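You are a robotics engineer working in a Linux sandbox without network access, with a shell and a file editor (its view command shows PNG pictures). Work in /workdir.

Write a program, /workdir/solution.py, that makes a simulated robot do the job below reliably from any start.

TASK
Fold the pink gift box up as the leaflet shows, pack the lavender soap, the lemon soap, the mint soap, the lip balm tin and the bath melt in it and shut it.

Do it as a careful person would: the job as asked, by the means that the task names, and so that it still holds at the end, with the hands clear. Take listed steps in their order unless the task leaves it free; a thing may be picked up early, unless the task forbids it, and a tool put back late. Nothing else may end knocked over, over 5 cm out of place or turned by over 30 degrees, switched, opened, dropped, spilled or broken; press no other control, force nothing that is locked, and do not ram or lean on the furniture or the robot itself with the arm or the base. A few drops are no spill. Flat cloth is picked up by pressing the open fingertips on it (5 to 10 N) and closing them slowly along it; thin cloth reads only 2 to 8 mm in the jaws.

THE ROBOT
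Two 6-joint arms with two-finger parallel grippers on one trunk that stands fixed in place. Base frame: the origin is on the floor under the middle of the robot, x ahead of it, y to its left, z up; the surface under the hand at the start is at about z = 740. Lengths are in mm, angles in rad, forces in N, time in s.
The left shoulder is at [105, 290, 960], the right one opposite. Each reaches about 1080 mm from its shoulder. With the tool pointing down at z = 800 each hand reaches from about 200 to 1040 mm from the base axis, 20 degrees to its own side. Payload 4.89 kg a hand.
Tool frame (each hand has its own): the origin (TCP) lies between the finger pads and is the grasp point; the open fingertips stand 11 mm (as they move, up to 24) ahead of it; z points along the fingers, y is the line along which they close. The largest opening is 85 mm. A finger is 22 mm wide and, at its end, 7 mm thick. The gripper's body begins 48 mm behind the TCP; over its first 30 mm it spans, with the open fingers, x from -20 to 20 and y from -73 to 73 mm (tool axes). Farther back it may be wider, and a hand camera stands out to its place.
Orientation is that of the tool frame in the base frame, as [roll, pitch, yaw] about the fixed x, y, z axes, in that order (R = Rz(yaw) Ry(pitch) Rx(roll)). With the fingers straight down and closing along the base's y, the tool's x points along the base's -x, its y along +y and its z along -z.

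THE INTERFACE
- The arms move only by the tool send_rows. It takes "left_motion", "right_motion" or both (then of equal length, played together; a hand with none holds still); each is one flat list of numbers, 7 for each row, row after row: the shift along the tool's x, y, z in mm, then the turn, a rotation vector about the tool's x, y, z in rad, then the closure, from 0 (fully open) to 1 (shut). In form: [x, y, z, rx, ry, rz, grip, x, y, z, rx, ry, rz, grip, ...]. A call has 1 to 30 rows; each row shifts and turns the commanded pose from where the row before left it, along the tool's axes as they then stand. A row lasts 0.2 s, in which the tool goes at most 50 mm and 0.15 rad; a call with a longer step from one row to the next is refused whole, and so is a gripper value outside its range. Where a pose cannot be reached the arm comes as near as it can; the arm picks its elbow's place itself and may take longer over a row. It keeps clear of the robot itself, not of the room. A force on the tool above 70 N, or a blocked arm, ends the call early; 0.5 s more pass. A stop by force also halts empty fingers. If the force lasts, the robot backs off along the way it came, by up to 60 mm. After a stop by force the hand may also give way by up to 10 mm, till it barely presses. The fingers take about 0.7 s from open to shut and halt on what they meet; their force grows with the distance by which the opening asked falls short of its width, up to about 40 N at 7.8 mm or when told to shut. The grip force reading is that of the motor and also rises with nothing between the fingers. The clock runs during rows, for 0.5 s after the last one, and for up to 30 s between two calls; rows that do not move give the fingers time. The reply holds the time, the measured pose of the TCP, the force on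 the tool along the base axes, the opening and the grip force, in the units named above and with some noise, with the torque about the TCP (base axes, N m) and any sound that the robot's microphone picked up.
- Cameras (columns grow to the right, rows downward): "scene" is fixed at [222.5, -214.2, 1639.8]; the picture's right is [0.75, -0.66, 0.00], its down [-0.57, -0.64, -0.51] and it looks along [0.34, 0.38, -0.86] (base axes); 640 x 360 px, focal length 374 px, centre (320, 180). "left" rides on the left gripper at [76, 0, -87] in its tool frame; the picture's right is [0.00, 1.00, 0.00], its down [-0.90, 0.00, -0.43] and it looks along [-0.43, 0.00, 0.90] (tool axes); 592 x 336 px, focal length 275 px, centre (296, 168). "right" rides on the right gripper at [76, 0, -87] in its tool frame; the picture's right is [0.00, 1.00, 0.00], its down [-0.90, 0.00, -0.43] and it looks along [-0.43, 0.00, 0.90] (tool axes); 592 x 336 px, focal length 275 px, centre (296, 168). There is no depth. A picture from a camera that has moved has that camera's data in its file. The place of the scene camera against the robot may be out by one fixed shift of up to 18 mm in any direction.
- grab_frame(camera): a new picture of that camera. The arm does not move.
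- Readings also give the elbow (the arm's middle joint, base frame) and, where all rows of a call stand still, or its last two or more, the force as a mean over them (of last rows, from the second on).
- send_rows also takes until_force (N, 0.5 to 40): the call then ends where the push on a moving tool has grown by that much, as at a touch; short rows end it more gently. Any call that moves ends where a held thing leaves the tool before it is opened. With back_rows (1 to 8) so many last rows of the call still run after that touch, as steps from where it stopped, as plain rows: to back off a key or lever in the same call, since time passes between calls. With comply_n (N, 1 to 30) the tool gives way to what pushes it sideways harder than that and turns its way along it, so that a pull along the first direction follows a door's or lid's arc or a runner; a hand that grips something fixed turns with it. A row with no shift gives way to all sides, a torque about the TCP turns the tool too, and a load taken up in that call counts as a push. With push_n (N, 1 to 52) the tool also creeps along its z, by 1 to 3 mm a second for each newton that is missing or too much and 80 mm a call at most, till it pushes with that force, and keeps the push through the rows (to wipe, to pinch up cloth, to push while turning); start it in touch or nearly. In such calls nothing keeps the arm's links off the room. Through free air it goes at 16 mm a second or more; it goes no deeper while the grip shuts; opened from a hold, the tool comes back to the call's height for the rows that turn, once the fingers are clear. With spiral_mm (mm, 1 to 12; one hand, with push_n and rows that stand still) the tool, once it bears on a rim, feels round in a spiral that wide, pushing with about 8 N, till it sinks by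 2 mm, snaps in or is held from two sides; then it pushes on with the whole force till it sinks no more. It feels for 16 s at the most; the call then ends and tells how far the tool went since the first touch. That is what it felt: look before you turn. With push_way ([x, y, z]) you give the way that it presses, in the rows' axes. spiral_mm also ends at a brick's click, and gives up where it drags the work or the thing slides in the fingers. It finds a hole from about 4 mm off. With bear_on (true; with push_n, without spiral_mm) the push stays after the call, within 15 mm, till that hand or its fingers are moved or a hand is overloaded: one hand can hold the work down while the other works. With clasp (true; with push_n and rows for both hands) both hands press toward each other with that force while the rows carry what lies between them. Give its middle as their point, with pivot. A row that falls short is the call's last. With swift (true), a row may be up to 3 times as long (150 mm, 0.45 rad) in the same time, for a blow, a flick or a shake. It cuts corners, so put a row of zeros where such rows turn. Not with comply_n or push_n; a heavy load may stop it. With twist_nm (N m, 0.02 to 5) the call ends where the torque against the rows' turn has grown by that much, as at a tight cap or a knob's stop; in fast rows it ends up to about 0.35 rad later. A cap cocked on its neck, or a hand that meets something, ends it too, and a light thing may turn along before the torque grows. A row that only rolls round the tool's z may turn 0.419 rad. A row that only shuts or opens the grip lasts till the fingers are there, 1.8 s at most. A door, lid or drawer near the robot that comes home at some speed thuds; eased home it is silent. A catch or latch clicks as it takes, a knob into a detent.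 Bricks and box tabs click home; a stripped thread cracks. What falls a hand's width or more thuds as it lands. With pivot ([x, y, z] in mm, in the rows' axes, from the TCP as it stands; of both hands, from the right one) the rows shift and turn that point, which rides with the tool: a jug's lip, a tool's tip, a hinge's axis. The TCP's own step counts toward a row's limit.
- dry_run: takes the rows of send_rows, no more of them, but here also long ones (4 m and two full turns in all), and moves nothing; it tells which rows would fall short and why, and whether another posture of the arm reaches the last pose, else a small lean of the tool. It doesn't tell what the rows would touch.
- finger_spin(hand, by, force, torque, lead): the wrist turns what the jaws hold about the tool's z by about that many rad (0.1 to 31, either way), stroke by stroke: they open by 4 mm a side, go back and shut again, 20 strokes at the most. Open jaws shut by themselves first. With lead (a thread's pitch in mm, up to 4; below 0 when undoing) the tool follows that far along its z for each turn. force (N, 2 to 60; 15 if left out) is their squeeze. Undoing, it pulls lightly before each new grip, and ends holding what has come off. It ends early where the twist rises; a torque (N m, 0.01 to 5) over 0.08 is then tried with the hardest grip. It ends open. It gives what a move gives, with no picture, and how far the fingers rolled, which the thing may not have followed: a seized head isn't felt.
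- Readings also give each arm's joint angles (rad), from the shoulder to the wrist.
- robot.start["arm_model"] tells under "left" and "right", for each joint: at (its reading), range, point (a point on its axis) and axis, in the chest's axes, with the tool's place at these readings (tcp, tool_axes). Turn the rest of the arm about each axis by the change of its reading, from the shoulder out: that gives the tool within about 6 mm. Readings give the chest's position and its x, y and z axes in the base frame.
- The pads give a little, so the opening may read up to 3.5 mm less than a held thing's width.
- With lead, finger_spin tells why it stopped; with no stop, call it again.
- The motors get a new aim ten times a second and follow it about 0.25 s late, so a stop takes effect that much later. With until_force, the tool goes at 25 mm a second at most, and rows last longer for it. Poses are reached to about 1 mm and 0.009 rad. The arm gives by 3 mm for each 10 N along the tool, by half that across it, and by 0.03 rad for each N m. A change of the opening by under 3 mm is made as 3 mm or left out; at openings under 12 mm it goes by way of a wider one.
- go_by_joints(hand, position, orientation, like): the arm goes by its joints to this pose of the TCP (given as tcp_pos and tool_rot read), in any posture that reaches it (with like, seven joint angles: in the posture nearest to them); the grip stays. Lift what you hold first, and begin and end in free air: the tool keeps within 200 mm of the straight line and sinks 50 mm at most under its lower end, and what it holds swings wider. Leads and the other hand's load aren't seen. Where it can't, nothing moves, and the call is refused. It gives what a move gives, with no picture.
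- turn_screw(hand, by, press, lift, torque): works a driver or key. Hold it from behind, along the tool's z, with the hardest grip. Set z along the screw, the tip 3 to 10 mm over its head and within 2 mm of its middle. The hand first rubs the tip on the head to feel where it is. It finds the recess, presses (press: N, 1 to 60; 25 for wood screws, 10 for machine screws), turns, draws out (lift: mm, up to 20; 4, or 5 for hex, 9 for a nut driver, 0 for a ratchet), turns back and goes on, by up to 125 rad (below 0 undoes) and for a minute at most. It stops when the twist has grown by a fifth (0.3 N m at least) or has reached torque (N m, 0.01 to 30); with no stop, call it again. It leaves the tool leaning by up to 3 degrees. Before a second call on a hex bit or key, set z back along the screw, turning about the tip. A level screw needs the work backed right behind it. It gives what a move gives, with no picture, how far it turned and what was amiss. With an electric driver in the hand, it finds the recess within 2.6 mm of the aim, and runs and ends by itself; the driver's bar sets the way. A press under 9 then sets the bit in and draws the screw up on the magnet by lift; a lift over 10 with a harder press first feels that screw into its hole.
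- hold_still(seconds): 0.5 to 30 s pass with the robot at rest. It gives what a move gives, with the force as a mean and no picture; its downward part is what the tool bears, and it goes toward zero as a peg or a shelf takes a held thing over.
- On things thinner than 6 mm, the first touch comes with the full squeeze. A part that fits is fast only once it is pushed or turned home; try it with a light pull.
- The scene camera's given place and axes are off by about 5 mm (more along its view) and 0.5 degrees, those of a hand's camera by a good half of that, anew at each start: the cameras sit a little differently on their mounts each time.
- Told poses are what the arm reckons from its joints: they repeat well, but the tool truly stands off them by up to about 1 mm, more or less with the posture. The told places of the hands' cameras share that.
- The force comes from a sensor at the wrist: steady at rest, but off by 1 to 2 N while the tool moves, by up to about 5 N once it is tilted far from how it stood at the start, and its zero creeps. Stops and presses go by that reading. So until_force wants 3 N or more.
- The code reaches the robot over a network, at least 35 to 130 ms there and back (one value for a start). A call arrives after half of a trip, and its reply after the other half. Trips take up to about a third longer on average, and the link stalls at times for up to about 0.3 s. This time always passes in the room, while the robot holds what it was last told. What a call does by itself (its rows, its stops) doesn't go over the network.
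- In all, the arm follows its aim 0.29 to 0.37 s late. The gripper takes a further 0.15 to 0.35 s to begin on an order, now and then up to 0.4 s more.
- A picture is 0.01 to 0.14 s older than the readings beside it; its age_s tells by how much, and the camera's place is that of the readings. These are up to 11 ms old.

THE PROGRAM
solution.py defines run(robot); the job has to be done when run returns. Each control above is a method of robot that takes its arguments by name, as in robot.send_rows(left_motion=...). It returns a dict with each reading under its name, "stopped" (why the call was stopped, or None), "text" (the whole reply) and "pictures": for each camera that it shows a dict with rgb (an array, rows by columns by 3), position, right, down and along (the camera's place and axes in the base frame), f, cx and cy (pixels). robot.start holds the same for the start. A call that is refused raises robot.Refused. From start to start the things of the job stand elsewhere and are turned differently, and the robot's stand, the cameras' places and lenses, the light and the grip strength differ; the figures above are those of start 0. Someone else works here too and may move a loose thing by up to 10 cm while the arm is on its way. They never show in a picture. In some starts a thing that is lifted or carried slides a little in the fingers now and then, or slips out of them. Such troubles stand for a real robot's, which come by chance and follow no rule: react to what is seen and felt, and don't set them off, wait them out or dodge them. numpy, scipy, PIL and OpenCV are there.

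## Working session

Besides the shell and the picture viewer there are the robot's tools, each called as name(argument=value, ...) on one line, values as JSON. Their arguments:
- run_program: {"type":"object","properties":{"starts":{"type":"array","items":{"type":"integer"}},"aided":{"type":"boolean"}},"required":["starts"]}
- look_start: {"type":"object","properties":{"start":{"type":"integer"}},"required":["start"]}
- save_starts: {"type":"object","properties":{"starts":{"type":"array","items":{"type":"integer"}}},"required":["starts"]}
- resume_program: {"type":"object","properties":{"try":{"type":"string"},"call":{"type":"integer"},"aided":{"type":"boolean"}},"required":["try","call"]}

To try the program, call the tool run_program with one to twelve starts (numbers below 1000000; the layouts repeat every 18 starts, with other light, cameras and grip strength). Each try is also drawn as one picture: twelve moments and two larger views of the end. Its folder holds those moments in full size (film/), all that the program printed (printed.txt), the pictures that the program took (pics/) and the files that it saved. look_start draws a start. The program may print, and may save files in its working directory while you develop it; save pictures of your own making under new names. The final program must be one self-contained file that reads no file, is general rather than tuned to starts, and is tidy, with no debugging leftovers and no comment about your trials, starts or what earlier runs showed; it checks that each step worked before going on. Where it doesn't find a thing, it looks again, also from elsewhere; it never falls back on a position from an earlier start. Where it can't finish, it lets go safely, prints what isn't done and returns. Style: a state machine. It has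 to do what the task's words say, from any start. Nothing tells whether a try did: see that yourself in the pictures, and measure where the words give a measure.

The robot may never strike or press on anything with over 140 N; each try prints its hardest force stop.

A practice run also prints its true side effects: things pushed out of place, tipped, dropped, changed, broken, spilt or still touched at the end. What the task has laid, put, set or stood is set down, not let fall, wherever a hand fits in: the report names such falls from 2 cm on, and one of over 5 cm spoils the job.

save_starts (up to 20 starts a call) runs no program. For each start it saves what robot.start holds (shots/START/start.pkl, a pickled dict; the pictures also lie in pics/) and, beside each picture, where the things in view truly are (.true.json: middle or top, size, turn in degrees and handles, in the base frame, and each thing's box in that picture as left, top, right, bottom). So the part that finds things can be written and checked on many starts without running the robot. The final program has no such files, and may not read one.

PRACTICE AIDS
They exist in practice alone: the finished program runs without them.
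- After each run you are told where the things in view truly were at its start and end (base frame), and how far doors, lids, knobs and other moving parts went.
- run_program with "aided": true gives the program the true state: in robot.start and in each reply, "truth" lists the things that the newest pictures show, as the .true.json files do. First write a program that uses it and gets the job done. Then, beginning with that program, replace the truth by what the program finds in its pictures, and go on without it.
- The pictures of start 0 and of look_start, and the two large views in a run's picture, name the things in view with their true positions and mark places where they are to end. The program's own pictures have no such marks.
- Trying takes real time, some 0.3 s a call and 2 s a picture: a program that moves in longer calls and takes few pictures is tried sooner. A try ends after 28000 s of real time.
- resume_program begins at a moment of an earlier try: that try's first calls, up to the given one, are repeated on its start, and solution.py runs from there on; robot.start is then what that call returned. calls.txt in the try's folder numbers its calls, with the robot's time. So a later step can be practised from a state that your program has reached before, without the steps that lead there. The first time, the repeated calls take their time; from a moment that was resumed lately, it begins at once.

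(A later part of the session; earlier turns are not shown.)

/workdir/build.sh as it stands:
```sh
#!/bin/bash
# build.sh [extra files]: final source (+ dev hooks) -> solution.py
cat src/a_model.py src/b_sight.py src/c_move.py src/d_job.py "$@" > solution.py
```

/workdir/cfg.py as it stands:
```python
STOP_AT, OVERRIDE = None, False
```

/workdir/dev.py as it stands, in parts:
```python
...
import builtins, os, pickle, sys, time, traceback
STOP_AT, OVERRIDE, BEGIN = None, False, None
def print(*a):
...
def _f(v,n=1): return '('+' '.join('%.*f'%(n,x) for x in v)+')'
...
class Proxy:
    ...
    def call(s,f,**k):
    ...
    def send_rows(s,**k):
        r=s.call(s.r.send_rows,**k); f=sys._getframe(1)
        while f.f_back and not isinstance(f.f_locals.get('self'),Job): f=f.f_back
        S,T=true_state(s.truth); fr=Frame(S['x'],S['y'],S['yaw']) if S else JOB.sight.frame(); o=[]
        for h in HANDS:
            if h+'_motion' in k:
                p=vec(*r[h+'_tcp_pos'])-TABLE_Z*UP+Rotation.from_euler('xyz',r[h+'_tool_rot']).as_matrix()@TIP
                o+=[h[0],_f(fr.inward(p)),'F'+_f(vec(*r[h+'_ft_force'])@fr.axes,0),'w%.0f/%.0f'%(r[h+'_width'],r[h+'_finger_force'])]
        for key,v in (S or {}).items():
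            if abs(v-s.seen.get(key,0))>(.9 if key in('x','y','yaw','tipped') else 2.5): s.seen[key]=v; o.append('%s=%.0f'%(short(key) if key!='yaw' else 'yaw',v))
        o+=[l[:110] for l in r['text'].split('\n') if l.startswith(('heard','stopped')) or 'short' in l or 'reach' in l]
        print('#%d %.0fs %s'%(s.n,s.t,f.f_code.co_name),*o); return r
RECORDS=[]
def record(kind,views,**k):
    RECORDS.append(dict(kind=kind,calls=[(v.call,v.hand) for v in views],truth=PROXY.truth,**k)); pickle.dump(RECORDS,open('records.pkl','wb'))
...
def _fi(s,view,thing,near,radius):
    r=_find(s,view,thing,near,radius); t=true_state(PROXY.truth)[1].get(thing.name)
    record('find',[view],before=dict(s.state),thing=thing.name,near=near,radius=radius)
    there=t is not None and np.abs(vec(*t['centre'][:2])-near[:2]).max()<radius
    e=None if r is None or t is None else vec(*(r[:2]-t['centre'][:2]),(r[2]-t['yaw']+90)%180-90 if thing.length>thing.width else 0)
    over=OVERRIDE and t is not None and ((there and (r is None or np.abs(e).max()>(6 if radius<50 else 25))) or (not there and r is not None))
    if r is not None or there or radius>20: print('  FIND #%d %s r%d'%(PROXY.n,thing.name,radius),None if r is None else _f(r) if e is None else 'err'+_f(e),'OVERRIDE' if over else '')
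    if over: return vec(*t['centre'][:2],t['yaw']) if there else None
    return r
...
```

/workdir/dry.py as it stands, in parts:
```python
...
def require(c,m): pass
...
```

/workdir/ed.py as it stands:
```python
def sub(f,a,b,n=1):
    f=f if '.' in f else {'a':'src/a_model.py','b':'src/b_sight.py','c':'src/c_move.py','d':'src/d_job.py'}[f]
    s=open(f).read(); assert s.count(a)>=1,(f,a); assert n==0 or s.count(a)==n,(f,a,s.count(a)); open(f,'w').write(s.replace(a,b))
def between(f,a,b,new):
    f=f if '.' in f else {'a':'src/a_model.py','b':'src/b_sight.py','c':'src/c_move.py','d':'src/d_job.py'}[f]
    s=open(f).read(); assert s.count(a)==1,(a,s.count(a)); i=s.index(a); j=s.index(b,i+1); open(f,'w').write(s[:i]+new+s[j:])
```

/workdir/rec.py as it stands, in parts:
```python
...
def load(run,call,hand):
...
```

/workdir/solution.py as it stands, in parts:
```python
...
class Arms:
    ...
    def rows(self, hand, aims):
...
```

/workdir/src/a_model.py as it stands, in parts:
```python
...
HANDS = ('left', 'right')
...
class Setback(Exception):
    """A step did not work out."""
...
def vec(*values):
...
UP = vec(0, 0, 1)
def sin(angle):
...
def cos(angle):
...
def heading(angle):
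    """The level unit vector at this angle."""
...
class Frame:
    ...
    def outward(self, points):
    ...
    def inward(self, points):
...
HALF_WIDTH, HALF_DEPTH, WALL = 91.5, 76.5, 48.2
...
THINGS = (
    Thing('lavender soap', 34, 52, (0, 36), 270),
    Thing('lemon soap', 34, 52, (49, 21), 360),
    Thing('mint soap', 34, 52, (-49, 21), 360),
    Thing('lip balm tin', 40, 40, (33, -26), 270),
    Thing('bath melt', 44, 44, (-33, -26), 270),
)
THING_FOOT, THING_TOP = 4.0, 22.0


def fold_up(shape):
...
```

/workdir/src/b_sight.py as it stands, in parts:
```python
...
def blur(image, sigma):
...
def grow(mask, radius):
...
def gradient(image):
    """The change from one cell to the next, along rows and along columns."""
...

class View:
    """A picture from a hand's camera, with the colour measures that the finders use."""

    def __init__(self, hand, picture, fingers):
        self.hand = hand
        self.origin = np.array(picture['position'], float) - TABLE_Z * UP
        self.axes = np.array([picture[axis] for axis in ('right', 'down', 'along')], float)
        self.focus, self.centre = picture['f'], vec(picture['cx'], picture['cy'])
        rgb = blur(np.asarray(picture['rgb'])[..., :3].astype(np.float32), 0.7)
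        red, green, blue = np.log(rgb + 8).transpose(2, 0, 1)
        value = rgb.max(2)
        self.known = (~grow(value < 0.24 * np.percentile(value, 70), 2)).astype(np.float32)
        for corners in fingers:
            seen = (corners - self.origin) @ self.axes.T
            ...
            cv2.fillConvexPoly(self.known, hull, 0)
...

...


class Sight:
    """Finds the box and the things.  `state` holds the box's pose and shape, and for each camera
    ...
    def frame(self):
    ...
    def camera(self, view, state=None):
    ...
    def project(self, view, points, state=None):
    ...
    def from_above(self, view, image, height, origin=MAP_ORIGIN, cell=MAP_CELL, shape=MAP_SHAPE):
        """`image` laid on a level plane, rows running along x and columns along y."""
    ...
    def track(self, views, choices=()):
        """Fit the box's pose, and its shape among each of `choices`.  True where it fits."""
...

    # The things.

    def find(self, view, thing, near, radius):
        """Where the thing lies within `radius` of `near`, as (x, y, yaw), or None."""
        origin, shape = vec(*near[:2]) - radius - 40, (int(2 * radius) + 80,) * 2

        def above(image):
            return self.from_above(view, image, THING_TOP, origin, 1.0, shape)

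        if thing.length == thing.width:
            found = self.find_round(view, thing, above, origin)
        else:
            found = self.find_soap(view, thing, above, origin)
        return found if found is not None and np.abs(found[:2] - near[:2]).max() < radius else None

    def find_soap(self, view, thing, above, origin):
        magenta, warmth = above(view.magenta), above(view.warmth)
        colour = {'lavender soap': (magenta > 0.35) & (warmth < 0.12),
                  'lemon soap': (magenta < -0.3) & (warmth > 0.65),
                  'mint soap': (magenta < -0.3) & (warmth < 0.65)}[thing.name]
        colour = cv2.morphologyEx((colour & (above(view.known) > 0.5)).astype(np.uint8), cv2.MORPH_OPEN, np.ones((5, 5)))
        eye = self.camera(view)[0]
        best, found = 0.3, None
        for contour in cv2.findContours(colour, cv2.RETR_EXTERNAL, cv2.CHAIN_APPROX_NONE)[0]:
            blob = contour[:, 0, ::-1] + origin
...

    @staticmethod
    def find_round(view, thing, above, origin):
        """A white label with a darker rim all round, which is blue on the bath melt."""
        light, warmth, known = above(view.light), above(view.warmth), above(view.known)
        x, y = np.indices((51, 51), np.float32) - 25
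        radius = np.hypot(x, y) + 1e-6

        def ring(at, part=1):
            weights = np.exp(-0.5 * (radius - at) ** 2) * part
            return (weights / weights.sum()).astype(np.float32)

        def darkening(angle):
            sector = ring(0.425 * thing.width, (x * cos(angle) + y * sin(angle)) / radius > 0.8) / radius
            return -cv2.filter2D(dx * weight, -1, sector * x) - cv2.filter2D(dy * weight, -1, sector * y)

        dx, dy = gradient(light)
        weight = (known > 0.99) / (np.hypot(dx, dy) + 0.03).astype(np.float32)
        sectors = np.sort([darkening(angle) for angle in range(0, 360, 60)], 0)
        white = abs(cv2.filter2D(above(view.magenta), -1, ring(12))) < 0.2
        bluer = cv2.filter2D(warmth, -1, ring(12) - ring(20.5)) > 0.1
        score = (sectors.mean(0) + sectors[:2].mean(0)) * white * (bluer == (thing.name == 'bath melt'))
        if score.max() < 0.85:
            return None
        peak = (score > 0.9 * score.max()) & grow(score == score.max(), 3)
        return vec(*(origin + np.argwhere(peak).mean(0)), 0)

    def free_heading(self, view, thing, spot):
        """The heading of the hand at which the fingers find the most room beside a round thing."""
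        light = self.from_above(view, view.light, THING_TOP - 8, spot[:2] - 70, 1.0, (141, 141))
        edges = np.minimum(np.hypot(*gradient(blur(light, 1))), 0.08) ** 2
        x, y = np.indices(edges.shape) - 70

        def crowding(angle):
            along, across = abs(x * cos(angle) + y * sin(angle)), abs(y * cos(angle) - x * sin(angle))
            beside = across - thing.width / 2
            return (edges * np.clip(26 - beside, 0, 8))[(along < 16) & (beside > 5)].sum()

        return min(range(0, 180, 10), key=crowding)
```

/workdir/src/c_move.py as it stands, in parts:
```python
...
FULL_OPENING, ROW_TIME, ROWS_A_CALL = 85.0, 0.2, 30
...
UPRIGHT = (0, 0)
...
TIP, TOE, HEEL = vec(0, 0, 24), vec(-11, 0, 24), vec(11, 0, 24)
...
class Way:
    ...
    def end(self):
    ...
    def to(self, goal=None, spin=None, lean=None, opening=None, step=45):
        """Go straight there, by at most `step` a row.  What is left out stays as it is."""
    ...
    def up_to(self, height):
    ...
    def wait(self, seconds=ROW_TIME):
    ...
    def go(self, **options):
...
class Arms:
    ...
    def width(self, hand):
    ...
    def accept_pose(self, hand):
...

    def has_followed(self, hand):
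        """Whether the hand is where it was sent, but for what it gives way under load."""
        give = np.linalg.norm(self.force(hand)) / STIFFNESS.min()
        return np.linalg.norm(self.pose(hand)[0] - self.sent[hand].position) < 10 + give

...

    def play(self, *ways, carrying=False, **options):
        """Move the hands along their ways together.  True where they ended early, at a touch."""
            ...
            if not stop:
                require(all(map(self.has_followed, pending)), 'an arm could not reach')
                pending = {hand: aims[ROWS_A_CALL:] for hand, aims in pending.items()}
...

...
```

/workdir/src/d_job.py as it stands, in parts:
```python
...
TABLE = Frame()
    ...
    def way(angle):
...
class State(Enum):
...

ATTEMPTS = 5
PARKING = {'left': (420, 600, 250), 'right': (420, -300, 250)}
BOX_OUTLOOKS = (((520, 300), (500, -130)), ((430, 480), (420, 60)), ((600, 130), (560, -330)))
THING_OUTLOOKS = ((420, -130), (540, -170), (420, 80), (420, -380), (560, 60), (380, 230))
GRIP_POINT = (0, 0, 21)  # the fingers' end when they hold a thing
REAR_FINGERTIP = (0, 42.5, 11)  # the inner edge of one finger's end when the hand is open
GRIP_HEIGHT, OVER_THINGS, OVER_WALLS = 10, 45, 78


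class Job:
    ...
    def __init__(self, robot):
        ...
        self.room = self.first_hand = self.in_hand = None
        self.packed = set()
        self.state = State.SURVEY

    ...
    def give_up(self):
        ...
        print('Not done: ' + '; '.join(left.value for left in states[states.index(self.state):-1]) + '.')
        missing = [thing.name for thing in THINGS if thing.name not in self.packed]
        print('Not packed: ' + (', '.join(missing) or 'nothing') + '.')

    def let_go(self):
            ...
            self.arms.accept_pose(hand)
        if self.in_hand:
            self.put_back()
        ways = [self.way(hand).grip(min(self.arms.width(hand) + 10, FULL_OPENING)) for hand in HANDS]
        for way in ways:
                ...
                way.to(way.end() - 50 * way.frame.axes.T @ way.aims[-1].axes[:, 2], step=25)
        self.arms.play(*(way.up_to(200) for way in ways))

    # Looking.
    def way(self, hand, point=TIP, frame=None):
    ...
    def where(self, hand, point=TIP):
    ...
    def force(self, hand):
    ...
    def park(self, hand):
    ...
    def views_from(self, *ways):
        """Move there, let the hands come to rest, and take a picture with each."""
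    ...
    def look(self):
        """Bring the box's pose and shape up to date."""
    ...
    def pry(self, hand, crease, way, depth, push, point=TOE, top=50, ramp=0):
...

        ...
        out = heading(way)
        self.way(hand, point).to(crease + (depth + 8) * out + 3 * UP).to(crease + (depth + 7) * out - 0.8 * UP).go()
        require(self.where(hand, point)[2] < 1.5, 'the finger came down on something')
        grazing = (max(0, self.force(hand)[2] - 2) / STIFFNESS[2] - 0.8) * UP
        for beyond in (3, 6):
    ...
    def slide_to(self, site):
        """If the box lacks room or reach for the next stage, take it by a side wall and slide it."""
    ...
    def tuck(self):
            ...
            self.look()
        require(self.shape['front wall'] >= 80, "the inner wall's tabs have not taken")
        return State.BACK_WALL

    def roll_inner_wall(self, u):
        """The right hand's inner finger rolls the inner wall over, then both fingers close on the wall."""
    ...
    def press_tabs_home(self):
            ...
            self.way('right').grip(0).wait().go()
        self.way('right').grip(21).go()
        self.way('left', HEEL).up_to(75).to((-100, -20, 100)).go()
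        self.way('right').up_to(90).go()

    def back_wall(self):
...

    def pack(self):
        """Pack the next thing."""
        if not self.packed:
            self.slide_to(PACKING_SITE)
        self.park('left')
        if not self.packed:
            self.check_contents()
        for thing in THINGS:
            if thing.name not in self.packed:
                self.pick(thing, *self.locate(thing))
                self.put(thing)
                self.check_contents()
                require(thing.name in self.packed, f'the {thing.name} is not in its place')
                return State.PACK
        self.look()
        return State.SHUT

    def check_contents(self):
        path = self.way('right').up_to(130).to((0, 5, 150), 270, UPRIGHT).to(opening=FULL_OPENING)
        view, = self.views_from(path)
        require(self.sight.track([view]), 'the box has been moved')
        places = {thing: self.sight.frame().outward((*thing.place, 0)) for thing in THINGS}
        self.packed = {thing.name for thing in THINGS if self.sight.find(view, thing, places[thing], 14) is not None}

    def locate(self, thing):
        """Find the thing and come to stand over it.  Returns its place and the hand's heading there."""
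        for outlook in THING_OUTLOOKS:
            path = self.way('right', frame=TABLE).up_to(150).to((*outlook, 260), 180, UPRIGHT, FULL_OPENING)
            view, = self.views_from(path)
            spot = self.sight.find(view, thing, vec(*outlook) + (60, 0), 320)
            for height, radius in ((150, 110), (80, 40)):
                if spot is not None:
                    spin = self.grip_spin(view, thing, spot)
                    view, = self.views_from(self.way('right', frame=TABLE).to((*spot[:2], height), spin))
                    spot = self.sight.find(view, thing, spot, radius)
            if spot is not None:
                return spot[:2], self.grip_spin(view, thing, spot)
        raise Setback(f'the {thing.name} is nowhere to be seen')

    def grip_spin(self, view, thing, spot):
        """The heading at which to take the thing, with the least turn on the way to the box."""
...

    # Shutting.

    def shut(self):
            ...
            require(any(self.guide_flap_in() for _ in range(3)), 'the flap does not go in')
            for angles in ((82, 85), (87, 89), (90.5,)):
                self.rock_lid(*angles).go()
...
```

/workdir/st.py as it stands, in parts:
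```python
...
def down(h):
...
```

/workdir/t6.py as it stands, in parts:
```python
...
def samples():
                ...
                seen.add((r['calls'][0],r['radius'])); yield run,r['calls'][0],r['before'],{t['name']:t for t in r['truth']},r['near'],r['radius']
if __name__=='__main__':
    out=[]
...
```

```bash
cd /workdir && cp -r src src_031 && python3 - <<'E'
from ed import *
# --- finders
s=open('src/b_sight.py').read(); i=s.index('    # The things.')
s=s[:i]+'''    # The things.

    def find(self, view, thing, near, radius):
        """Where the thing lies within `radius` of `near`, as (x, y, yaw), or None."""
        origin, shape = vec(*near[:2]) - radius - 40, (int(2 * radius) + 80,) * 2

        def above(image):
            return self.from_above(view, image, THING_TOP, origin, 1.0, shape)

        if thing.length == thing.width:
            found = self.find_round(view, thing, above, origin)
        else:
            found = self.find_soap(view, thing, above, origin)
        return found if found is not None and np.abs(found[:2] - near[:2]).max() < radius else None

    def find_soap(self, view, thing, above, origin):
        colour = colours(above(view.magenta), above(view.warmth))[thing.name] & (above(view.known) > 0.5)
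        colour = cv2.morphologyEx(colour.astype(np.uint8), cv2.MORPH_OPEN, np.ones((5, 5)))
        eye = self.camera(view)[0]
        best, found = 0.5, None
'''+s[s.index('        for contour in cv2.findContours(colour'):s.index('    @staticmethod\n    def find_round')]+'''    @staticmethod
    def find_round(view, thing, above, origin):
        """A white label with a darker rim all round, which is blue on the bath melt."""
        dx, dy = (change * (above(view.known) > 0.99) for change in gradient(above(view.light)))
        x, y = np.indices((51, 51), np.float32) - 25

        def ring(radius):
            weights = np.exp(-0.5 * (np.hypot(x, y) - radius) ** 2)
            return weights / weights.sum()

        def darkening(angle, nearest, farthest):
            """For each middle, how surely the picture darkens outward between these radii."""
            c, s = np.float32((cos(angle), sin(angle)))
            spoke = (abs(y * c - x * s) < 0.7) & (x * c + y * s > nearest) & (x * c + y * s < farthest)
            edge = np.clip((-dx * c - dy * s - abs(dy * c - dx * s)) / 0.05, 0, 1)
            return cv2.dilate(edge, spoke.astype(np.uint8))

        white = abs(cv2.filter2D(above(view.magenta), -1, ring(11))) < 0.2
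        bluer = cv2.filter2D(above(view.warmth), -1, ring(11) - ring(20.5)) > 0.1
        plausible = white & (bluer == (thing.name == 'bath melt'))
        label = 0.425 * thing.width
        for radii, enough in (((label - 1.2, label + 1.2), 0.75), ((label - 4, label + 2.5), 0.85)):  # flat, tilted
            score = plausible * np.mean([darkening(angle, *radii) for angle in range(0, 360, 15)], 0)
            if score.max() > enough:
                peak = (score > 0.95 * score.max()) & grow(score == score.max(), 4)
                return vec(*(origin + np.argwhere(peak).mean(0)), 0)
        return None

    def grips(self, view, thing, spot):
        """The ways to take the thing, those with the most room for the fingers first."""
        def above(image):
            return self.from_above(view, image, THING_TOP - 8, spot[:2] - 70, 1.0, (141, 141))

        x, y = np.indices((141, 141)) - 70
        u, v, _ = abs(self.frame().inward(np.dstack([spot[0] + x, spot[1] + y, 0 * x]))).transpose(2, 0, 1)
        walls = abs(np.maximum(u - HALF_WIDTH, v - HALF_DEPTH + 2)) < 8
        taken = np.any([walls, *colours(above(view.magenta), above(view.warmth)).values()], 0)
        hindrance = 2 * taken + np.minimum(np.hypot(*gradient(blur(above(view.light), 1))) / 0.08, 1) ** 2

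        def crowding(grip):
            c, s = cos(grip.spin), sin(grip.spin)
            beside = abs(y * c - x * s) - grip.width / 2
            room_needed = np.clip(23 - beside, 0, 8) * (abs(x * c + y * s) < 15) * (beside > 5)
            return np.average(hindrance, weights=room_needed) + 0.35 * (grip.width > thing.width)

        if thing.length == thing.width:
            return sorted((Grip(spot[:2], spin, thing.width) for spin in range(0, 180, 10)), key=crowding)
        return sorted((Grip(spot[:2], spot[2], thing.width), Grip(spot[:2], spot[2] + 90, thing.length)), key=crowding)

'''
open('src/b_sight.py','w').write(s)
sub('b','''class View:
''','''def colours(magenta, warmth):
    """Where a picture has the colour of each of the coloured things."""
    return {'lavender soap': (magenta > 0.35) & (warmth < 0.12), 'lemon soap': (magenta < -0.3) & (warmth > 0.65),
            'mint soap': (magenta < -0.3) & (warmth < 0.65), 'bath melt': warmth < -0.4}


class View:
''')
sub('a','THING_FOOT, THING_TOP = 4.0, 22.0\n','''THING_FOOT, THING_TOP = 4.0, 22.0
Grip = namedtuple('Grip', 'spot spin width')
''')
# --- arms
sub('c','def has_followed(self, hand):','def has_followed(self, hand, slack):')
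sub('c','< 10 + give','< slack + give')
sub('c','def play(self, *ways, carrying=False, **options):','def play(self, *ways, carrying=False, slack=10, **options):')
sub('c','require(all(map(self.has_followed, pending)),','require(all(self.has_followed(hand, slack) for hand in pending),')
# --- job
sub('d','''        self.arms.play(*(way.up_to(200) for way in ways))
''','''        self.arms.play(*(way.up_to(200) for way in ways), slack=40)
        for hand in HANDS:
            self.arms.accept_pose(hand)
''')
sub('d','''        self.way(hand, point).to(crease + (depth + 8) * out + 3 * UP).to(crease + (depth + 7) * out - 0.8 * UP).go()
        require(self.where(hand, point)[2] < 1.5, 'the finger came down on something')
''','''        path = self.way(hand, point).to(crease + (depth + 8) * out + 3 * UP)
        path.to(crease + (depth + 7) * out - 0.8 * UP).wait().go()
        require(self.where(hand, point)[2] < 1.5 or self.force(hand)[2] < 4, 'the finger came down on something')
''')
sub('d','''        self.way('right').grip(21).go()
        self.way('left', HEEL).up_to(75).to((-100, -20, 100)).go()
        self.way('right').up_to(90).go()
''','''        self.way('left', HEEL).up_to(75).to((-100, -20, 100)).go()
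        self.way('right').grip(21).up_to(90).go()
''')
sub('d','''"the inner wall's tabs have not taken")
''','''"the inner wall's tabs have not taken")
        path = self.way('right').to((0, -72, 70), 360, UPRIGHT, 0).to((0, -72, 54)).wait()
        path.to((0, -72, 35), step=4).wait(1.5).up_to(90).go()  # flattens the wall's top
''')
sub('d','for angles in ((82, 85), (87, 89), (90.5,)):','for angles in ((82, 85), (87, 89)):')
sub('d','ATTEMPTS = 5','ATTEMPTS = 8')
sub('d','THING_OUTLOOKS = ((420, -130), (540, -170), (420, 80), (420, -380), (560, 60), (380, 230))','THING_OUTLOOKS = ((370, -110), (520, -170), (400, 90), (420, -380), (560, 60), (420, 230))')
sub('d','GRIP_HEIGHT, OVER_THINGS, OVER_WALLS = 10, 45, 78\n','''GRIP_HEIGHT, OVER_THINGS, OVER_WALLS = 10, 47, 78
SPARE_PLACE = (-30, -22)  # free floor in the box for as long as soaps are being packed
''')
sub('d','''        self.packed = set()
''','''        self.failed_grips, self.packed = [], set()
''')
between('d','    def pack(self):','    # Shutting.','''    def pack(self):
        """Pack the next thing."""
        if not self.packed:
            self.slide_to(PACKING_SITE)
        thing = next((thing for thing in THINGS if thing not in self.packed), None)
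        if thing is None:
            self.look()
            return State.SHUT
        self.park('left')
        grip = self.locate(thing)
        self.pick(thing, grip)
        if grip.width > thing.width:
            self.put(SPARE_PLACE, 270)
            raise Setback(f'the {thing.name} lay too close to something and had to be moved first')
        self.put(thing.place, thing.spin)
        self.check_contents(thing)
        require(thing in self.packed, f'the {thing.name} is not in its place')
        return State.PACK

    def check_contents(self, newest):
        """Of the things that were set down in the box, those count as packed that are seen in their places."""
        path = self.way('right').up_to(130).to((0, 5, 150), 270, UPRIGHT).to(opening=FULL_OPENING)
        view, = self.views_from(path)
        require(self.sight.track([view]), 'the box has been moved')
        self.packed = {thing for thing in self.packed | {newest}
                       if self.sight.find(view, thing, self.sight.frame().outward((*thing.place, 0)), 14) is not None}

    def locate(self, thing):
        """Find the thing, come to stand over it, and return the grip for it."""
        for outlook in THING_OUTLOOKS:
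            path = self.way('right', frame=TABLE).up_to(150).to((*outlook, 260), 180, UPRIGHT, FULL_OPENING)
            view, = self.views_from(path)
            spot = self.sight.find(view, thing, vec(*outlook) + (80, 0), 320)
            for height, radius in ((150, 110), (80, 40)):
                if spot is not None:
                    spin = self.choose_grip(view, thing, spot).spin
                    view, = self.views_from(self.way('right', frame=TABLE).to((*spot[:2], height), spin))
                    spot = self.sight.find(view, thing, spot, radius)
            if spot is not None:
                return self.choose_grip(view, thing, spot)
        raise Setback(f'the {thing.name} is nowhere to be seen')

    def choose_grip(self, view, thing, spot):
        """The best grip that has not failed yet, with the least turn on the way to the box."""
        def failures(grip):
            return sum(np.linalg.norm(grip.spot - failed.spot) < 10 and abs(sin(grip.spin - failed.spin)) < 0.45
                       for failed in self.failed_grips)

        best = min(self.sight.grips(view, thing, spot), key=failures)
        least = np.clip(thing.spin + self.sight.frame().yaw - 90, 130, 170)
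        return best._replace(spin=(best.spin - least) % 180 + least)

    def pick(self, thing, grip):
        self.failed_grips.append(grip)
        path = self.way('right', GRIP_POINT, TABLE).to((*grip.spot, 70), grip.spin, UPRIGHT, grip.width + 11)
        path.wait(0.4).to((*grip.spot, OVER_THINGS)).go()
        if self.way('right', GRIP_POINT, TABLE).to((*grip.spot, GRIP_HEIGHT)).go(until_force=8):
            # On the tray's rim the fingers are low enough.  Higher up they only get what lies higher, too.
            height = self.where('right', GRIP_POINT)[2] + 2
            self.way('right', GRIP_POINT).up_to(height if height < THING_TOP - 4 else max(height, THING_TOP + 3)).go()
        self.way('right').grip(grip.width - 5).go()
        self.in_hand = thing, grip
        self.check_grip()
        self.failed_grips = []

    def is_holding(self):
        gap = self.arms.width('right') - self.in_hand[1].width
        return abs(gap) < 3.5 and self.arms.reading['right_finger_force'] > 8

    def check_grip(self):
        require(self.is_holding(), f'the {self.in_hand[0].name} is not in the fingers')

    def put(self, place, spin):
        """Carry the thing low over the table, lift it over the wall only, and set it down."""
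        path = self.way('right', GRIP_POINT).up_to(OVER_THINGS)
        u, v, _ = path.end()
        if u > 170 or v > 100:
            path.to((165, np.clip(v, -60, 20), OVER_THINGS), spin, step=35)
        path.up_to(OVER_WALLS).to((*place, OVER_WALLS), spin, step=35).go(carrying=True)
        self.set_down(self.way('right', GRIP_POINT).to((*place, GRIP_HEIGHT - 1.5)))

    def set_down(self, way):
        thing, grip = self.in_hand
        self.check_grip()
        way.go(until_force=6, carrying=True)
        require(self.where('right', GRIP_POINT)[2] < GRIP_HEIGHT + 15, f'something is in the way of the {thing.name}')
        self.in_hand = None
        self.way('right', GRIP_POINT).grip(grip.width + 5).up_to(30).up_to(OVER_WALLS).go()

    def put_back(self):
        """Set the thing in the right hand down where it was taken from."""
        spot, spin, _ = self.in_hand[1]
        self.way('right', GRIP_POINT, TABLE).up_to(OVER_WALLS).to((*spot, OVER_WALLS), spin).go(carrying=True)
        self.set_down(self.way('right', GRIP_POINT, TABLE).to((*spot, GRIP_HEIGHT - 1)))

''')
sub('d','''        if self.in_hand:
            self.put_back()
''','''        if self.in_hand and self.is_holding():
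            self.put_back()
        self.in_hand = None
''')
sub('d','if thing.name not in self.packed]','if thing not in self.packed]')
E
cat > t8.py <<'E'
from t6 import *
from multiprocessing import Pool
def one(a):
    run,c,st,T,near,rad=a; res=[]
    v=load(run,*c); S=Sight(); S.state.update(st); near=v.origin[:2] if near is None else near[:2]
    for th in THINGS:
        r=S.find(v,th,vec(*near),max(rad,60)); t=T.get(th.name)
        there=t is not None and np.abs(vec(*t['centre'][:2])-near[:2]).max()<max(rad,60)
        if there:
            p=S.project(v,np.array([vec(*t['centre'][:2],22)+25*heading(a) for a in range(0,360,30)])).astype(int)
            there=bool((p>=0).all() and (p<(592,336)).all() and v.known[p[:,1],p[:,0]].mean()>.9)
        if r is not None or there:
            e='NONE' if r is None else 'FALSE' if t is None else np.round(r[:2]-t['centre'][:2],1)
            g=S.grips(v,th,r)[0].width>th.width if r is not None and rad<=110 and rad>14 else False
            res.append((run[4:],c[0],th.name[:4],rad,int(v.origin[2]),there,g,e))
    return res
if __name__=='__main__':
    cv2.setNumThreads(1); L=[a for a in samples() if a[0][5:8] in sys.argv[1:]]
    with Pool(2) as P: res=sum(P.map(one,L,8),[])
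    for r in res:
        if isinstance(r[-1],str) or np.abs(r[-1]).max()>6 or r[-2]: print(*r)
    print(len(res))
E
timeout 570 python3 t8.py 031 | cut -c1-100 | tail -70
```

```text
/031_start7 189 bath 320 370 True False NONE
/031_start7 191 lip  110 260 True False NONE
/031_start7 204 lip  320 369 True False NONE
/031_start7 204 bath 320 369 True False NONE
/031_start7 206 lip  110 259 True False NONE
/031_start7 206 bath 110 259 True False NONE
/031_start7 219 lip  320 369 True False NONE
/031_start7 219 bath 320 369 True False NONE
/031_start7 221 lip  110 260 True False NONE
/031_start7 221 bath 110 260 True False NONE
/031_start7 223 lip  40 190 True False NONE
/031_start7 231 lip  14 260 True False NONE
/031_start7 234 lip  320 370 True False NONE
/031_start7 234 bath 320 370 True False NONE
/031_start7 236 bath 110 260 True False NONE
/031_start7 238 bath 40 190 True False NONE
/031_start7 246 lip  14 259 True False NONE
/031_start8 5 lip  320 456 True False NONE
/031_start8 5 bath 320 456 True False NONE
/031_start8 164 lip  320 370 True False NONE
/031_start8 164 bath 320 370 True False NONE
/031_start8 166 bath 110 259 True False NONE
/031_start8 179 lip  320 369 True False NONE
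/031_start8 179 bath 320 369 True False NONE
/031_start8 181 lip  320 369 True False NONE
/031_start8 181 bath 320 369 True False NONE
/031_start8 183 lip  110 259 True False NONE
/031_start8 185 lip  40 189 True False NONE
/031_start8 196 lip  320 370 True False NONE
/031_start8 196 bath 320 370 True False NONE
/031_start8 198 lip  110 259 True False NONE
/031_start8 198 bath 110 259 True False NONE
/031_start8 211 lip  320 371 True False NONE
/031_start8 211 bath 320 371 True False NONE
/031_start8 213 lip  110 260 True False NONE
/031_start8 213 bath 110 260 True False NONE
/031_start8 215 lip  40 191 True False NONE
/031_start8 223 lip  14 259 True False NONE
/031_start8 226 lip  320 370 True False NONE
/031_start8 226 bath 320 370 True False NONE
/031_start8 228 bath 110 261 True False NONE
/031_start8 230 bath 40 191 True False NONE
/031_start8 238 lip  14 259 True False NONE
/031_start9 5 lip  320 455 True False NONE
/031_start9 5 bath 320 455 True False NONE
/031_start9 173 lip  320 369 True False NONE
/031_start9 173 bath 320 369 True False NONE
/031_start9 188 lip  320 371 True False NONE
/031_start9 188 bath 320 371 True False NONE
/031_start9 190 lip  110 261 True False NONE
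/031_start9 190 bath 110 261 True False NONE
/031_start9 203 lip  320 370 True False NONE
/031_start9 203 bath 320 370 True False NONE
/031_start9 205 bath 110 259 True False NONE
/031_start9 218 lip  320 370 True False NONE
/031_start9 218 bath 320 370 True False NONE
/031_start9 220 lip  110 261 True False NONE
/031_start9 220 bath 110 261 True False NONE
/031_start9 222 lip  40 191 True False NONE
/031_start9 230 lip  14 259 True False NONE
/031_start9 233 lip  320 369 True False NONE
/031_start9 233 bath 320 369 True False NONE
/031_start9 235 bath 110 260 True False NONE
/031_start9 237 bath 40 190 True False NONE
/031_start9 248 lip  320 371 True False NONE
/031_start9 248 bath 320 371 True False NONE
/031_start9 250 bath 110 260 True False NONE
/031_start9 252 bath 40 191 True False NONE
/031_start9 260 lip  14 260 True False NONE
967
numpy/_core/_methods.py:134: RuntimeWarning: overflow encountered in reduce
  ret = umr_sum(arr, axis, dtype, out, keepdims, where=where)
src/b_sight.py:241: RuntimeWarning: invalid value encountered in multiply
  score = plausible * np.mean([darkening(angle, *radii) for angle in range(0, 360, 15)], 0)
numpy/_core/_methods.py:134: RuntimeWarning: overflow encountered in reduce
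  ret = umr_sum(arr, axis, dtype, out, keepdims, where=where)
src/b_sight.py:241: RuntimeWarning: invalid value encountered in multiply
  score = plausible * np.mean([darkening(angle, *radii) for angle in range(0, 360, 15)], 0)
```

```bash
cd /workdir && python3 - <<'E'
from ed import *
sub('b','return cv2.dilate(edge, spoke.astype(np.uint8))','return cv2.dilate(edge, spoke.astype(np.uint8), borderValue=0)')
E
timeout 570 python3 t8.py 031 | cut -c1-100 | tail -40
```

```text
/031_start0 8 lemo 320 329 False False [-5.7  8. ]
/031_start0 177 lemo 320 372 False False [-7.8 -3.5]
/031_start0 329 mint 320 369 False False [10.5  3.1]
/031_start13 8 lave 320 330 False False [134.3 418.7]
/031_start13 176 lemo 40 190 False False [ 8.6 -5.9]
/031_start14 176 lemo 110 260 False True [-0.9  2.6]
/031_start16 194 lave 110 260 True True [0.5 1.8]
/031_start16 194 mint 110 260 True True [-0.4  1.2]
/031_start16 196 lave 40 189 True True [0.5 2.2]
/031_start16 196 mint 40 189 True True [-0.1  2. ]
/031_start16 209 lave 110 259 True True [0.8 1.7]
/031_start16 209 mint 110 259 True True [0.6 1. ]
/031_start16 211 lave 40 189 True True [0.6 2.1]
/031_start16 211 mint 40 189 True True [0.6 1.8]
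/031_start16 224 lave 110 259 True True [0.8 1.8]
/031_start16 224 mint 110 259 True True [0.6 1.1]
/031_start16 226 lave 40 189 False True [0.5 2.1]
/031_start16 226 mint 40 189 True True [0.5 2.1]
991
```

```bash
cd /workdir && python3 - <<'E'
from ed import *
sub('dev.py','STOP_AT, OVERRIDE, BEGIN = None, False, None','STOP_AT, OVERRIDE, BEGIN, DROPS = None, False, None, 0\nDROPPED={}')
sub('dev.py','''        r=s.call(s.r.send_rows,**k); f=sys._getframe(1)
        while f.f_back and not isinstance(f.f_locals.get('self'),Job): f=f.f_back
''','''        f=sys._getframe(1); drop=False
        while f.f_back and not isinstance(f.f_locals.get('self'),Job): f=f.f_back
        if DROPS and f.f_code.co_name=='put':
            name=JOB.in_hand[0].name; rng=np.random.default_rng(int(s.t*100))
            if DROPPED.get(name,0)<1 and rng.random()<DROPS:
                DROPPED[name]=1; drop=True; rows=np.array(k['right_motion']).reshape(-1,7); i=rng.integers(1,max(2,len(rows)-1)) if rng.random()<.5 else rng.integers(1,4)
                rows[i:,6]-=16/85; k['right_motion']=[float(x) for x in rows[:i+3].ravel()]
        r=s.call(s.r.send_rows,**k)
''')
sub('dev.py',"f.f_code.co_name),*o); return r","f.f_code.co_name),*o)\n        if drop: raise Setback('DEV DROP of '+name)\n        return r")
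sub('dev.py',"'err'+_f(e),'OVERRIDE' if over else '')","'err'+_f(e),'' if t is None or (not t.get('tilt') and t['centre'][2]<755) else 'TILT %s z%.0f'%(t.get('tilt'),t['centre'][2]-740),'OVERRIDE' if over else '')")
E
echo "STOP_AT, OVERRIDE, DROPS = None, False, 0.6" > cfg.py && ./build.sh dev.py cfg.py && python3 -c "
exec(open('solution.py').read())"
```

```text
(no output)
```

run_program(starts=[18,19,20,23,24,28,30,33,34,27], aided=true)

```text
start 18: the program ran to its end; ended at 485 s after 214 calls; force stops 0; side effects: none; picture: runs/032_start18/film.png
truly, at the start (base frame, mm): pink gift box middle [579.0, 308.0, 741.0], turned -38.0 degrees; lavender soap middle [619.0, -43.0, 753.0], turned 123.0 degrees; pink gift box inside top [580.0, 309.0, 743.0], turned -38.0 degrees; lemon soap middle [575.0, 26.0, 753.0], turned 123.0 degrees; mint soap middle [565.0, -77.0, 753.0], turned 123.0 degrees; lip balm tin middle [519.0, -8.0, 753.0], turned 123.0 degrees; bath melt middle [490.0, -78.0, 753.0], turned 123.0 degrees; pink gift box back wall middle [641.0, 387.0, 741.0], turned to -0.0 degrees (shut 90.0, open 0.0); pink gift box left back ear middle [549.0, 458.0, 741.0], turned to 0.0 degrees (shut 90.0, open 0.0); pink gift box left side middle [488.0, 379.0, 741.0], turned to 0.0 degrees (shut 90.0, open 0.0); white treat tray middle [544.0, -43.0, 747.0], turned 123.0 degrees; pink gift box lid middle [700.0, 463.0, 741.0], turned to 0.0 degrees (shut 90.0, open 0.0); pink gift box left lid wing middle [619.0, 530.0, 741.0], turned to 0.0 degrees (shut 90.0, open 0.0); pink gift box front wall middle [516.0, 229.0, 741.0], turned to -0.0 degrees (shut 90.0, open 0.0); pink gift box right back ear middle [731.0,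 316.0, 741.0], turned to 0.0 degrees (shut 90.0, open 0.0); pink gift box right side middle [670.0, 237.0, 741.0], turned to 0.0 degrees (shut 90.0, open 0.0)
truly, at the end (base frame, mm): pink gift box middle [441.0, 203.0, 741.0], turned -70.0 degrees; lavender soap middle [474.0, 214.0, 752.0], turned 21.0 degrees; pink gift box inside top [442.0, 204.0, 743.0], turned -70.0 degrees; lemon soap middle [576.0, 28.0, 753.0], turned 123.0 degrees; mint soap middle [565.0, -78.0, 753.0], turned 123.0 degrees; lip balm tin middle [518.0, -8.0, 753.0], turned 123.0 degrees; bath melt middle [490.0, -78.0, 753.0], turned 123.0 degrees; pink gift box wall top middle [372.0, 178.0, 790.0], turned to 81.3 degrees (shut 90.0, open 0.0); pink gift box inner wall middle [375.0, 179.0, 767.0], turned to 97.7 degrees (shut 90.0, open 0.0); pink gift box front wall middle [369.0, 177.0, 766.0], turned to 89.5 degrees (shut 90.0, open 0.0); pink gift box right side middle [473.0, 117.0, 766.0], turned to 88.9 degrees (shut 90.0, open 0.0); pink gift box left side middle [409.0, 289.0, 766.0], turned to 90.1 degrees (shut 90.0, open 0.0); pink gift box right back ear middle [534.0, 168.0, 766.0], turned to 84.5 degrees (shut 90.0, open 0.0); pink gift box left back ear middle [489.0, 290.0, 765.0], turned to 86.0 degrees (shut 90.0, open 0.0); pink gift box back wall middle [530.0, 236.0, 757.0], turned to 38.6 degrees (shut 90.0, open 0.0); pink gift box lid middle [600.0, 262.0, 816.0], turned to 0.2 degrees (shut 90.0, open 0.0)
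truly, parts that move: pink gift box back wall turns from 90 (shut) to 0 (open) degrees: -0 at the start, -0 to 86.2 on the way, 38.6 at the end; pink gift box left back ear turns from 90 (shut) to 0 (open) degrees: 0 at the start, -74.5 to 161.7 on the way, 86 at the end; pink gift box left side turns from 90 (shut) to 0 (open) degrees: 0 at the start, 0 to 159.6 on the way, 90.1 at the end; pink gift box lid turns from 90 (shut) to 0 (open) degrees: 0 at the start, 0 to 3.5 on the way, 0.2 at the end; pink gift box left lid wing turns from 90 (shut) to 0 (open) degrees: 0 at the start, 0 to 172 on the way, 97.9 at the end; pink gift box front wall turns from 90 (shut) to 0 (open) degrees: -0 at the start, -0.1 to 90.5 on the way, 89.5 at the end; pink gift box right back ear turns from 90 (shut) to 0 (open) degrees: 0 at the start, -72.9 to 162.2 on the way, 84.5 at the end; pink gift box right side turns from 90 (shut) to 0 (open) degrees: 0 at the start, 0 to 159.1 on the way, 88.9 at the end
_pickle.PicklingError: Can't pickle <class '<run_path>.Thing'>: import of module '<run_path>' failed

start 19: the program ran to its end; ended at 458 s after 194 calls; force stops 0; side effects: none; picture: runs/032_start19/film.png
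truly, at the start (base frame, mm): pink gift box middle [439.0, 111.0, 741.0], turned -75.0 degrees; lavender soap middle [430.0, -253.0, 753.0], turned 78.0 degrees; pink gift box inside top [441.0, 111.0, 743.0], turned -75.0 degrees; lemon soap middle [448.0, -173.0, 753.0], turned 78.0 degrees; mint soap middle [367.0, -240.0, 753.0], turned 78.0 degrees; lip balm tin middle [383.0, -158.0, 753.0], turned 78.0 degrees; bath melt middle [313.0, -187.0, 753.0], turned 78.0 degrees; yellow towel middle [574.0, -474.0, 765.0], its own corners [[614.0, -414.0, 747.0], [674.0, -547.0, 757.0], [571.0, -516.0, 813.0], [490.0, -414.0, 747.0]], 30% lying open; small towel tub middle [600.0, -475.0, 762.0], turned -90.0 degrees; pink gift box right back ear middle [567.0, 26.0, 741.0], turned to 0.0 degrees (shut 90.0, open 0.0); pink gift box back wall middle [536.0, 138.0, 741.0], turned to -0.0 degrees (shut 90.0, open 0.0); pink gift box right lid wing middle [659.0, 62.0, 741.0], turned to 0.0 degrees (shut 90.0, open 0.0); pink gift box right side middle [470.0, -1.0, 741.0], turned to 0.0 degrees (shut 90.0, open 0.0); pink gift box lid middle [629.0, 163.0, 741.0], turned to 0.0 degrees (shut 90.0, open 0.0); pink gift box left back ear middle [505.0, 249.0, 741.0], turned to 0.0 degrees (shut 90.0, open 0.0); pink gift box right front ear middle [371.0, -28.0, 741.0], turned to -0.0 degrees (shut 90.0, open 0.0)
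truly, at the end (base frame, mm): pink gift box middle [421.0, 114.0, 741.0], turned -60.0 degrees; lavender soap middle [449.0, 129.0, 752.0], turned 29.0 degrees; pink gift box inside top [422.0, 114.0, 743.0], turned -60.0 degrees; lemon soap middle [448.0, -173.0, 753.0], turned 77.0 degrees; mint soap middle [367.0, -240.0, 753.0], turned 78.0 degrees; lip balm tin middle [383.0, -158.0, 753.0], turned 78.0 degrees; bath melt middle [313.0, -187.0, 753.0], turned 78.0 degrees; pink gift box wall top middle [357.0, 77.0, 790.0], turned to 87.9 degrees (shut 90.0, open 0.0); pink gift box inner wall middle [361.0, 79.0, 766.0], turned to 91.3 degrees (shut 90.0, open 0.0); pink gift box front wall middle [355.0, 75.0, 766.0], turned to 89.4 degrees (shut 90.0, open 0.0); pink gift box right side middle [467.0, 34.0, 766.0], turned to 89.2 degrees (shut 90.0, open 0.0); pink gift box left side middle [375.0, 193.0, 766.0], turned to 89.7 degrees (shut 90.0, open 0.0); pink gift box right back ear middle [519.0, 95.0, 766.0], turned to 85.1 degrees (shut 90.0, open 0.0); pink gift box left back ear middle [454.0, 207.0, 766.0], turned to 85.4 degrees (shut 90.0, open 0.0); pink gift box back wall middle [504.0, 162.0, 756.0], turned to 37.6 degrees (shut 90.0, open 0.0); pink gift box lid middle [569.0, 199.0, 815.0], turned to 0.1 degrees (shut 90.0, open 0.0)
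truly, parts that move: pink gift box right back ear turns from 90 (shut) to 0 (open) degrees: 0 at the start, -73.6 to 163.4 on the way, 85.1 at the end; pink gift box back wall turns from 90 (shut) to 0 (open) degrees: -0 at the start, -0.4 to 84.5 on the way, 37.6 at the end; pink gift box right lid wing turns from 90 (shut) to 0 (open) degrees: 0 at the start, 0 to 170.6 on the way, 97.2 at the end; pink gift box right side turns from 90 (shut) to 0 (open) degrees: 0 at the start, 0 to 159.3 on the way, 89.2 at the end; pink gift box lid turns from 90 (shut) to 0 (open) degrees: 0 at the start, 0 to 5.4 on the way, 0.1 at the end; pink gift box left back ear turns from 90 (shut) to 0 (open) degrees: 0 at the start, -75.6 to 162.1 on the way, 85.4 at the end; pink gift box right front ear turns from 90 (shut) to 0 (open) degrees: -0 at the start, -73.6 to 163.2 on the way, 89.6 at the end; pink gift box left lid wing turns from 90 (shut) to 0 (open) degrees: 0 at the start, 0 to 172 on the way, 98.2 at the end
_pickle.PicklingError: Can't pickle <class '<run_path>.Thing'>: import of module '<run_path>' failed

start 20: the program ran to its end; ended at 440 s after 184 calls; force stops 0; side effects: none; picture: runs/032_start20/film.png
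truly, at the start (base frame, mm): pink gift box middle [477.0, 178.0, 741.0], turned -69.0 degrees; lavender soap middle [491.0, -245.0, 753.0], turned 95.0 degrees; pink gift box inside top [479.0, 178.0, 743.0], turned -69.0 degrees; lemon soap middle [484.0, -163.0, 753.0], turned 95.0 degrees; mint soap middle [427.0, -251.0, 753.0], turned 95.0 degrees; lip balm tin middle [418.0, -168.0, 753.0], turned 95.0 degrees; bath melt middle [360.0, -217.0, 753.0], turned 95.0 degrees; pink gift box right side middle [519.0, 70.0, 741.0], turned to 0.0 degrees (shut 90.0, open 0.0); pink gift box right back ear middle [613.0, 107.0, 741.0], turned to 0.0 degrees (shut 90.0, open 0.0); pink gift box back wall middle [571.0, 214.0, 741.0], turned to -0.0 degrees (shut 90.0, open 0.0); pink gift box right front ear middle [424.0, 33.0, 741.0], turned to -0.0 degrees (shut 90.0, open 0.0); pink gift box right lid wing middle [701.0, 152.0, 741.0], turned to 0.0 degrees (shut 90.0, open 0.0); pink gift box front wall middle [383.0, 141.0, 741.0], turned to -0.0 degrees (shut 90.0, open 0.0); pink gift box lid middle [660.0, 249.0, 741.0], turned to 0.0 degrees (shut 90.0, open 0.0); pink gift box wall top middle [358.0, 131.0, 741.0], turned to -0.0 degrees (shut 90.0, open 0.0); pink gift box left side middle [435.0, 285.0, 741.0], turned to 0.0 degrees (shut 90.0, open 0.0)
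truly, at the end (base frame, mm): pink gift box middle [478.0, 175.0, 741.0], turned -68.0 degrees; lavender soap middle [510.0, 190.0, 752.0], turned 23.0 degrees; pink gift box inside top [479.0, 176.0, 743.0], turned -68.0 degrees; lemon soap middle [484.0, -163.0, 753.0], turned 95.0 degrees; mint soap middle [427.0, -251.0, 753.0], turned 95.0 degrees; lip balm tin middle [418.0, -168.0, 753.0], turned 95.0 degrees; bath melt middle [360.0, -217.0, 753.0], turned 95.0 degrees; pink gift box wall top middle [410.0, 147.0, 790.0], turned to 87.6 degrees (shut 90.0, open 0.0); pink gift box inner wall middle [413.0, 148.0, 766.0], turned to 91.5 degrees (shut 90.0, open 0.0); pink gift box front wall middle [406.0, 146.0, 766.0], turned to 89.4 degrees (shut 90.0, open 0.0); pink gift box left side middle [443.0, 260.0, 766.0], turned to 89.2 degrees (shut 90.0, open 0.0); pink gift box right side middle [512.0, 90.0, 766.0], turned to 89.1 degrees (shut 90.0, open 0.0); pink gift box left back ear middle [523.0, 264.0, 766.0], turned to 85.2 degrees (shut 90.0, open 0.0); pink gift box right back ear middle [572.0, 144.0, 766.0], turned to 84.3 degrees (shut 90.0, open 0.0); pink gift box back wall middle [567.0, 211.0, 756.0], turned to 35.6 degrees (shut 90.0, open 0.0); pink gift box lid middle [638.0, 241.0, 811.0], turned to 0.1 degrees (shut 90.0, open 0.0)
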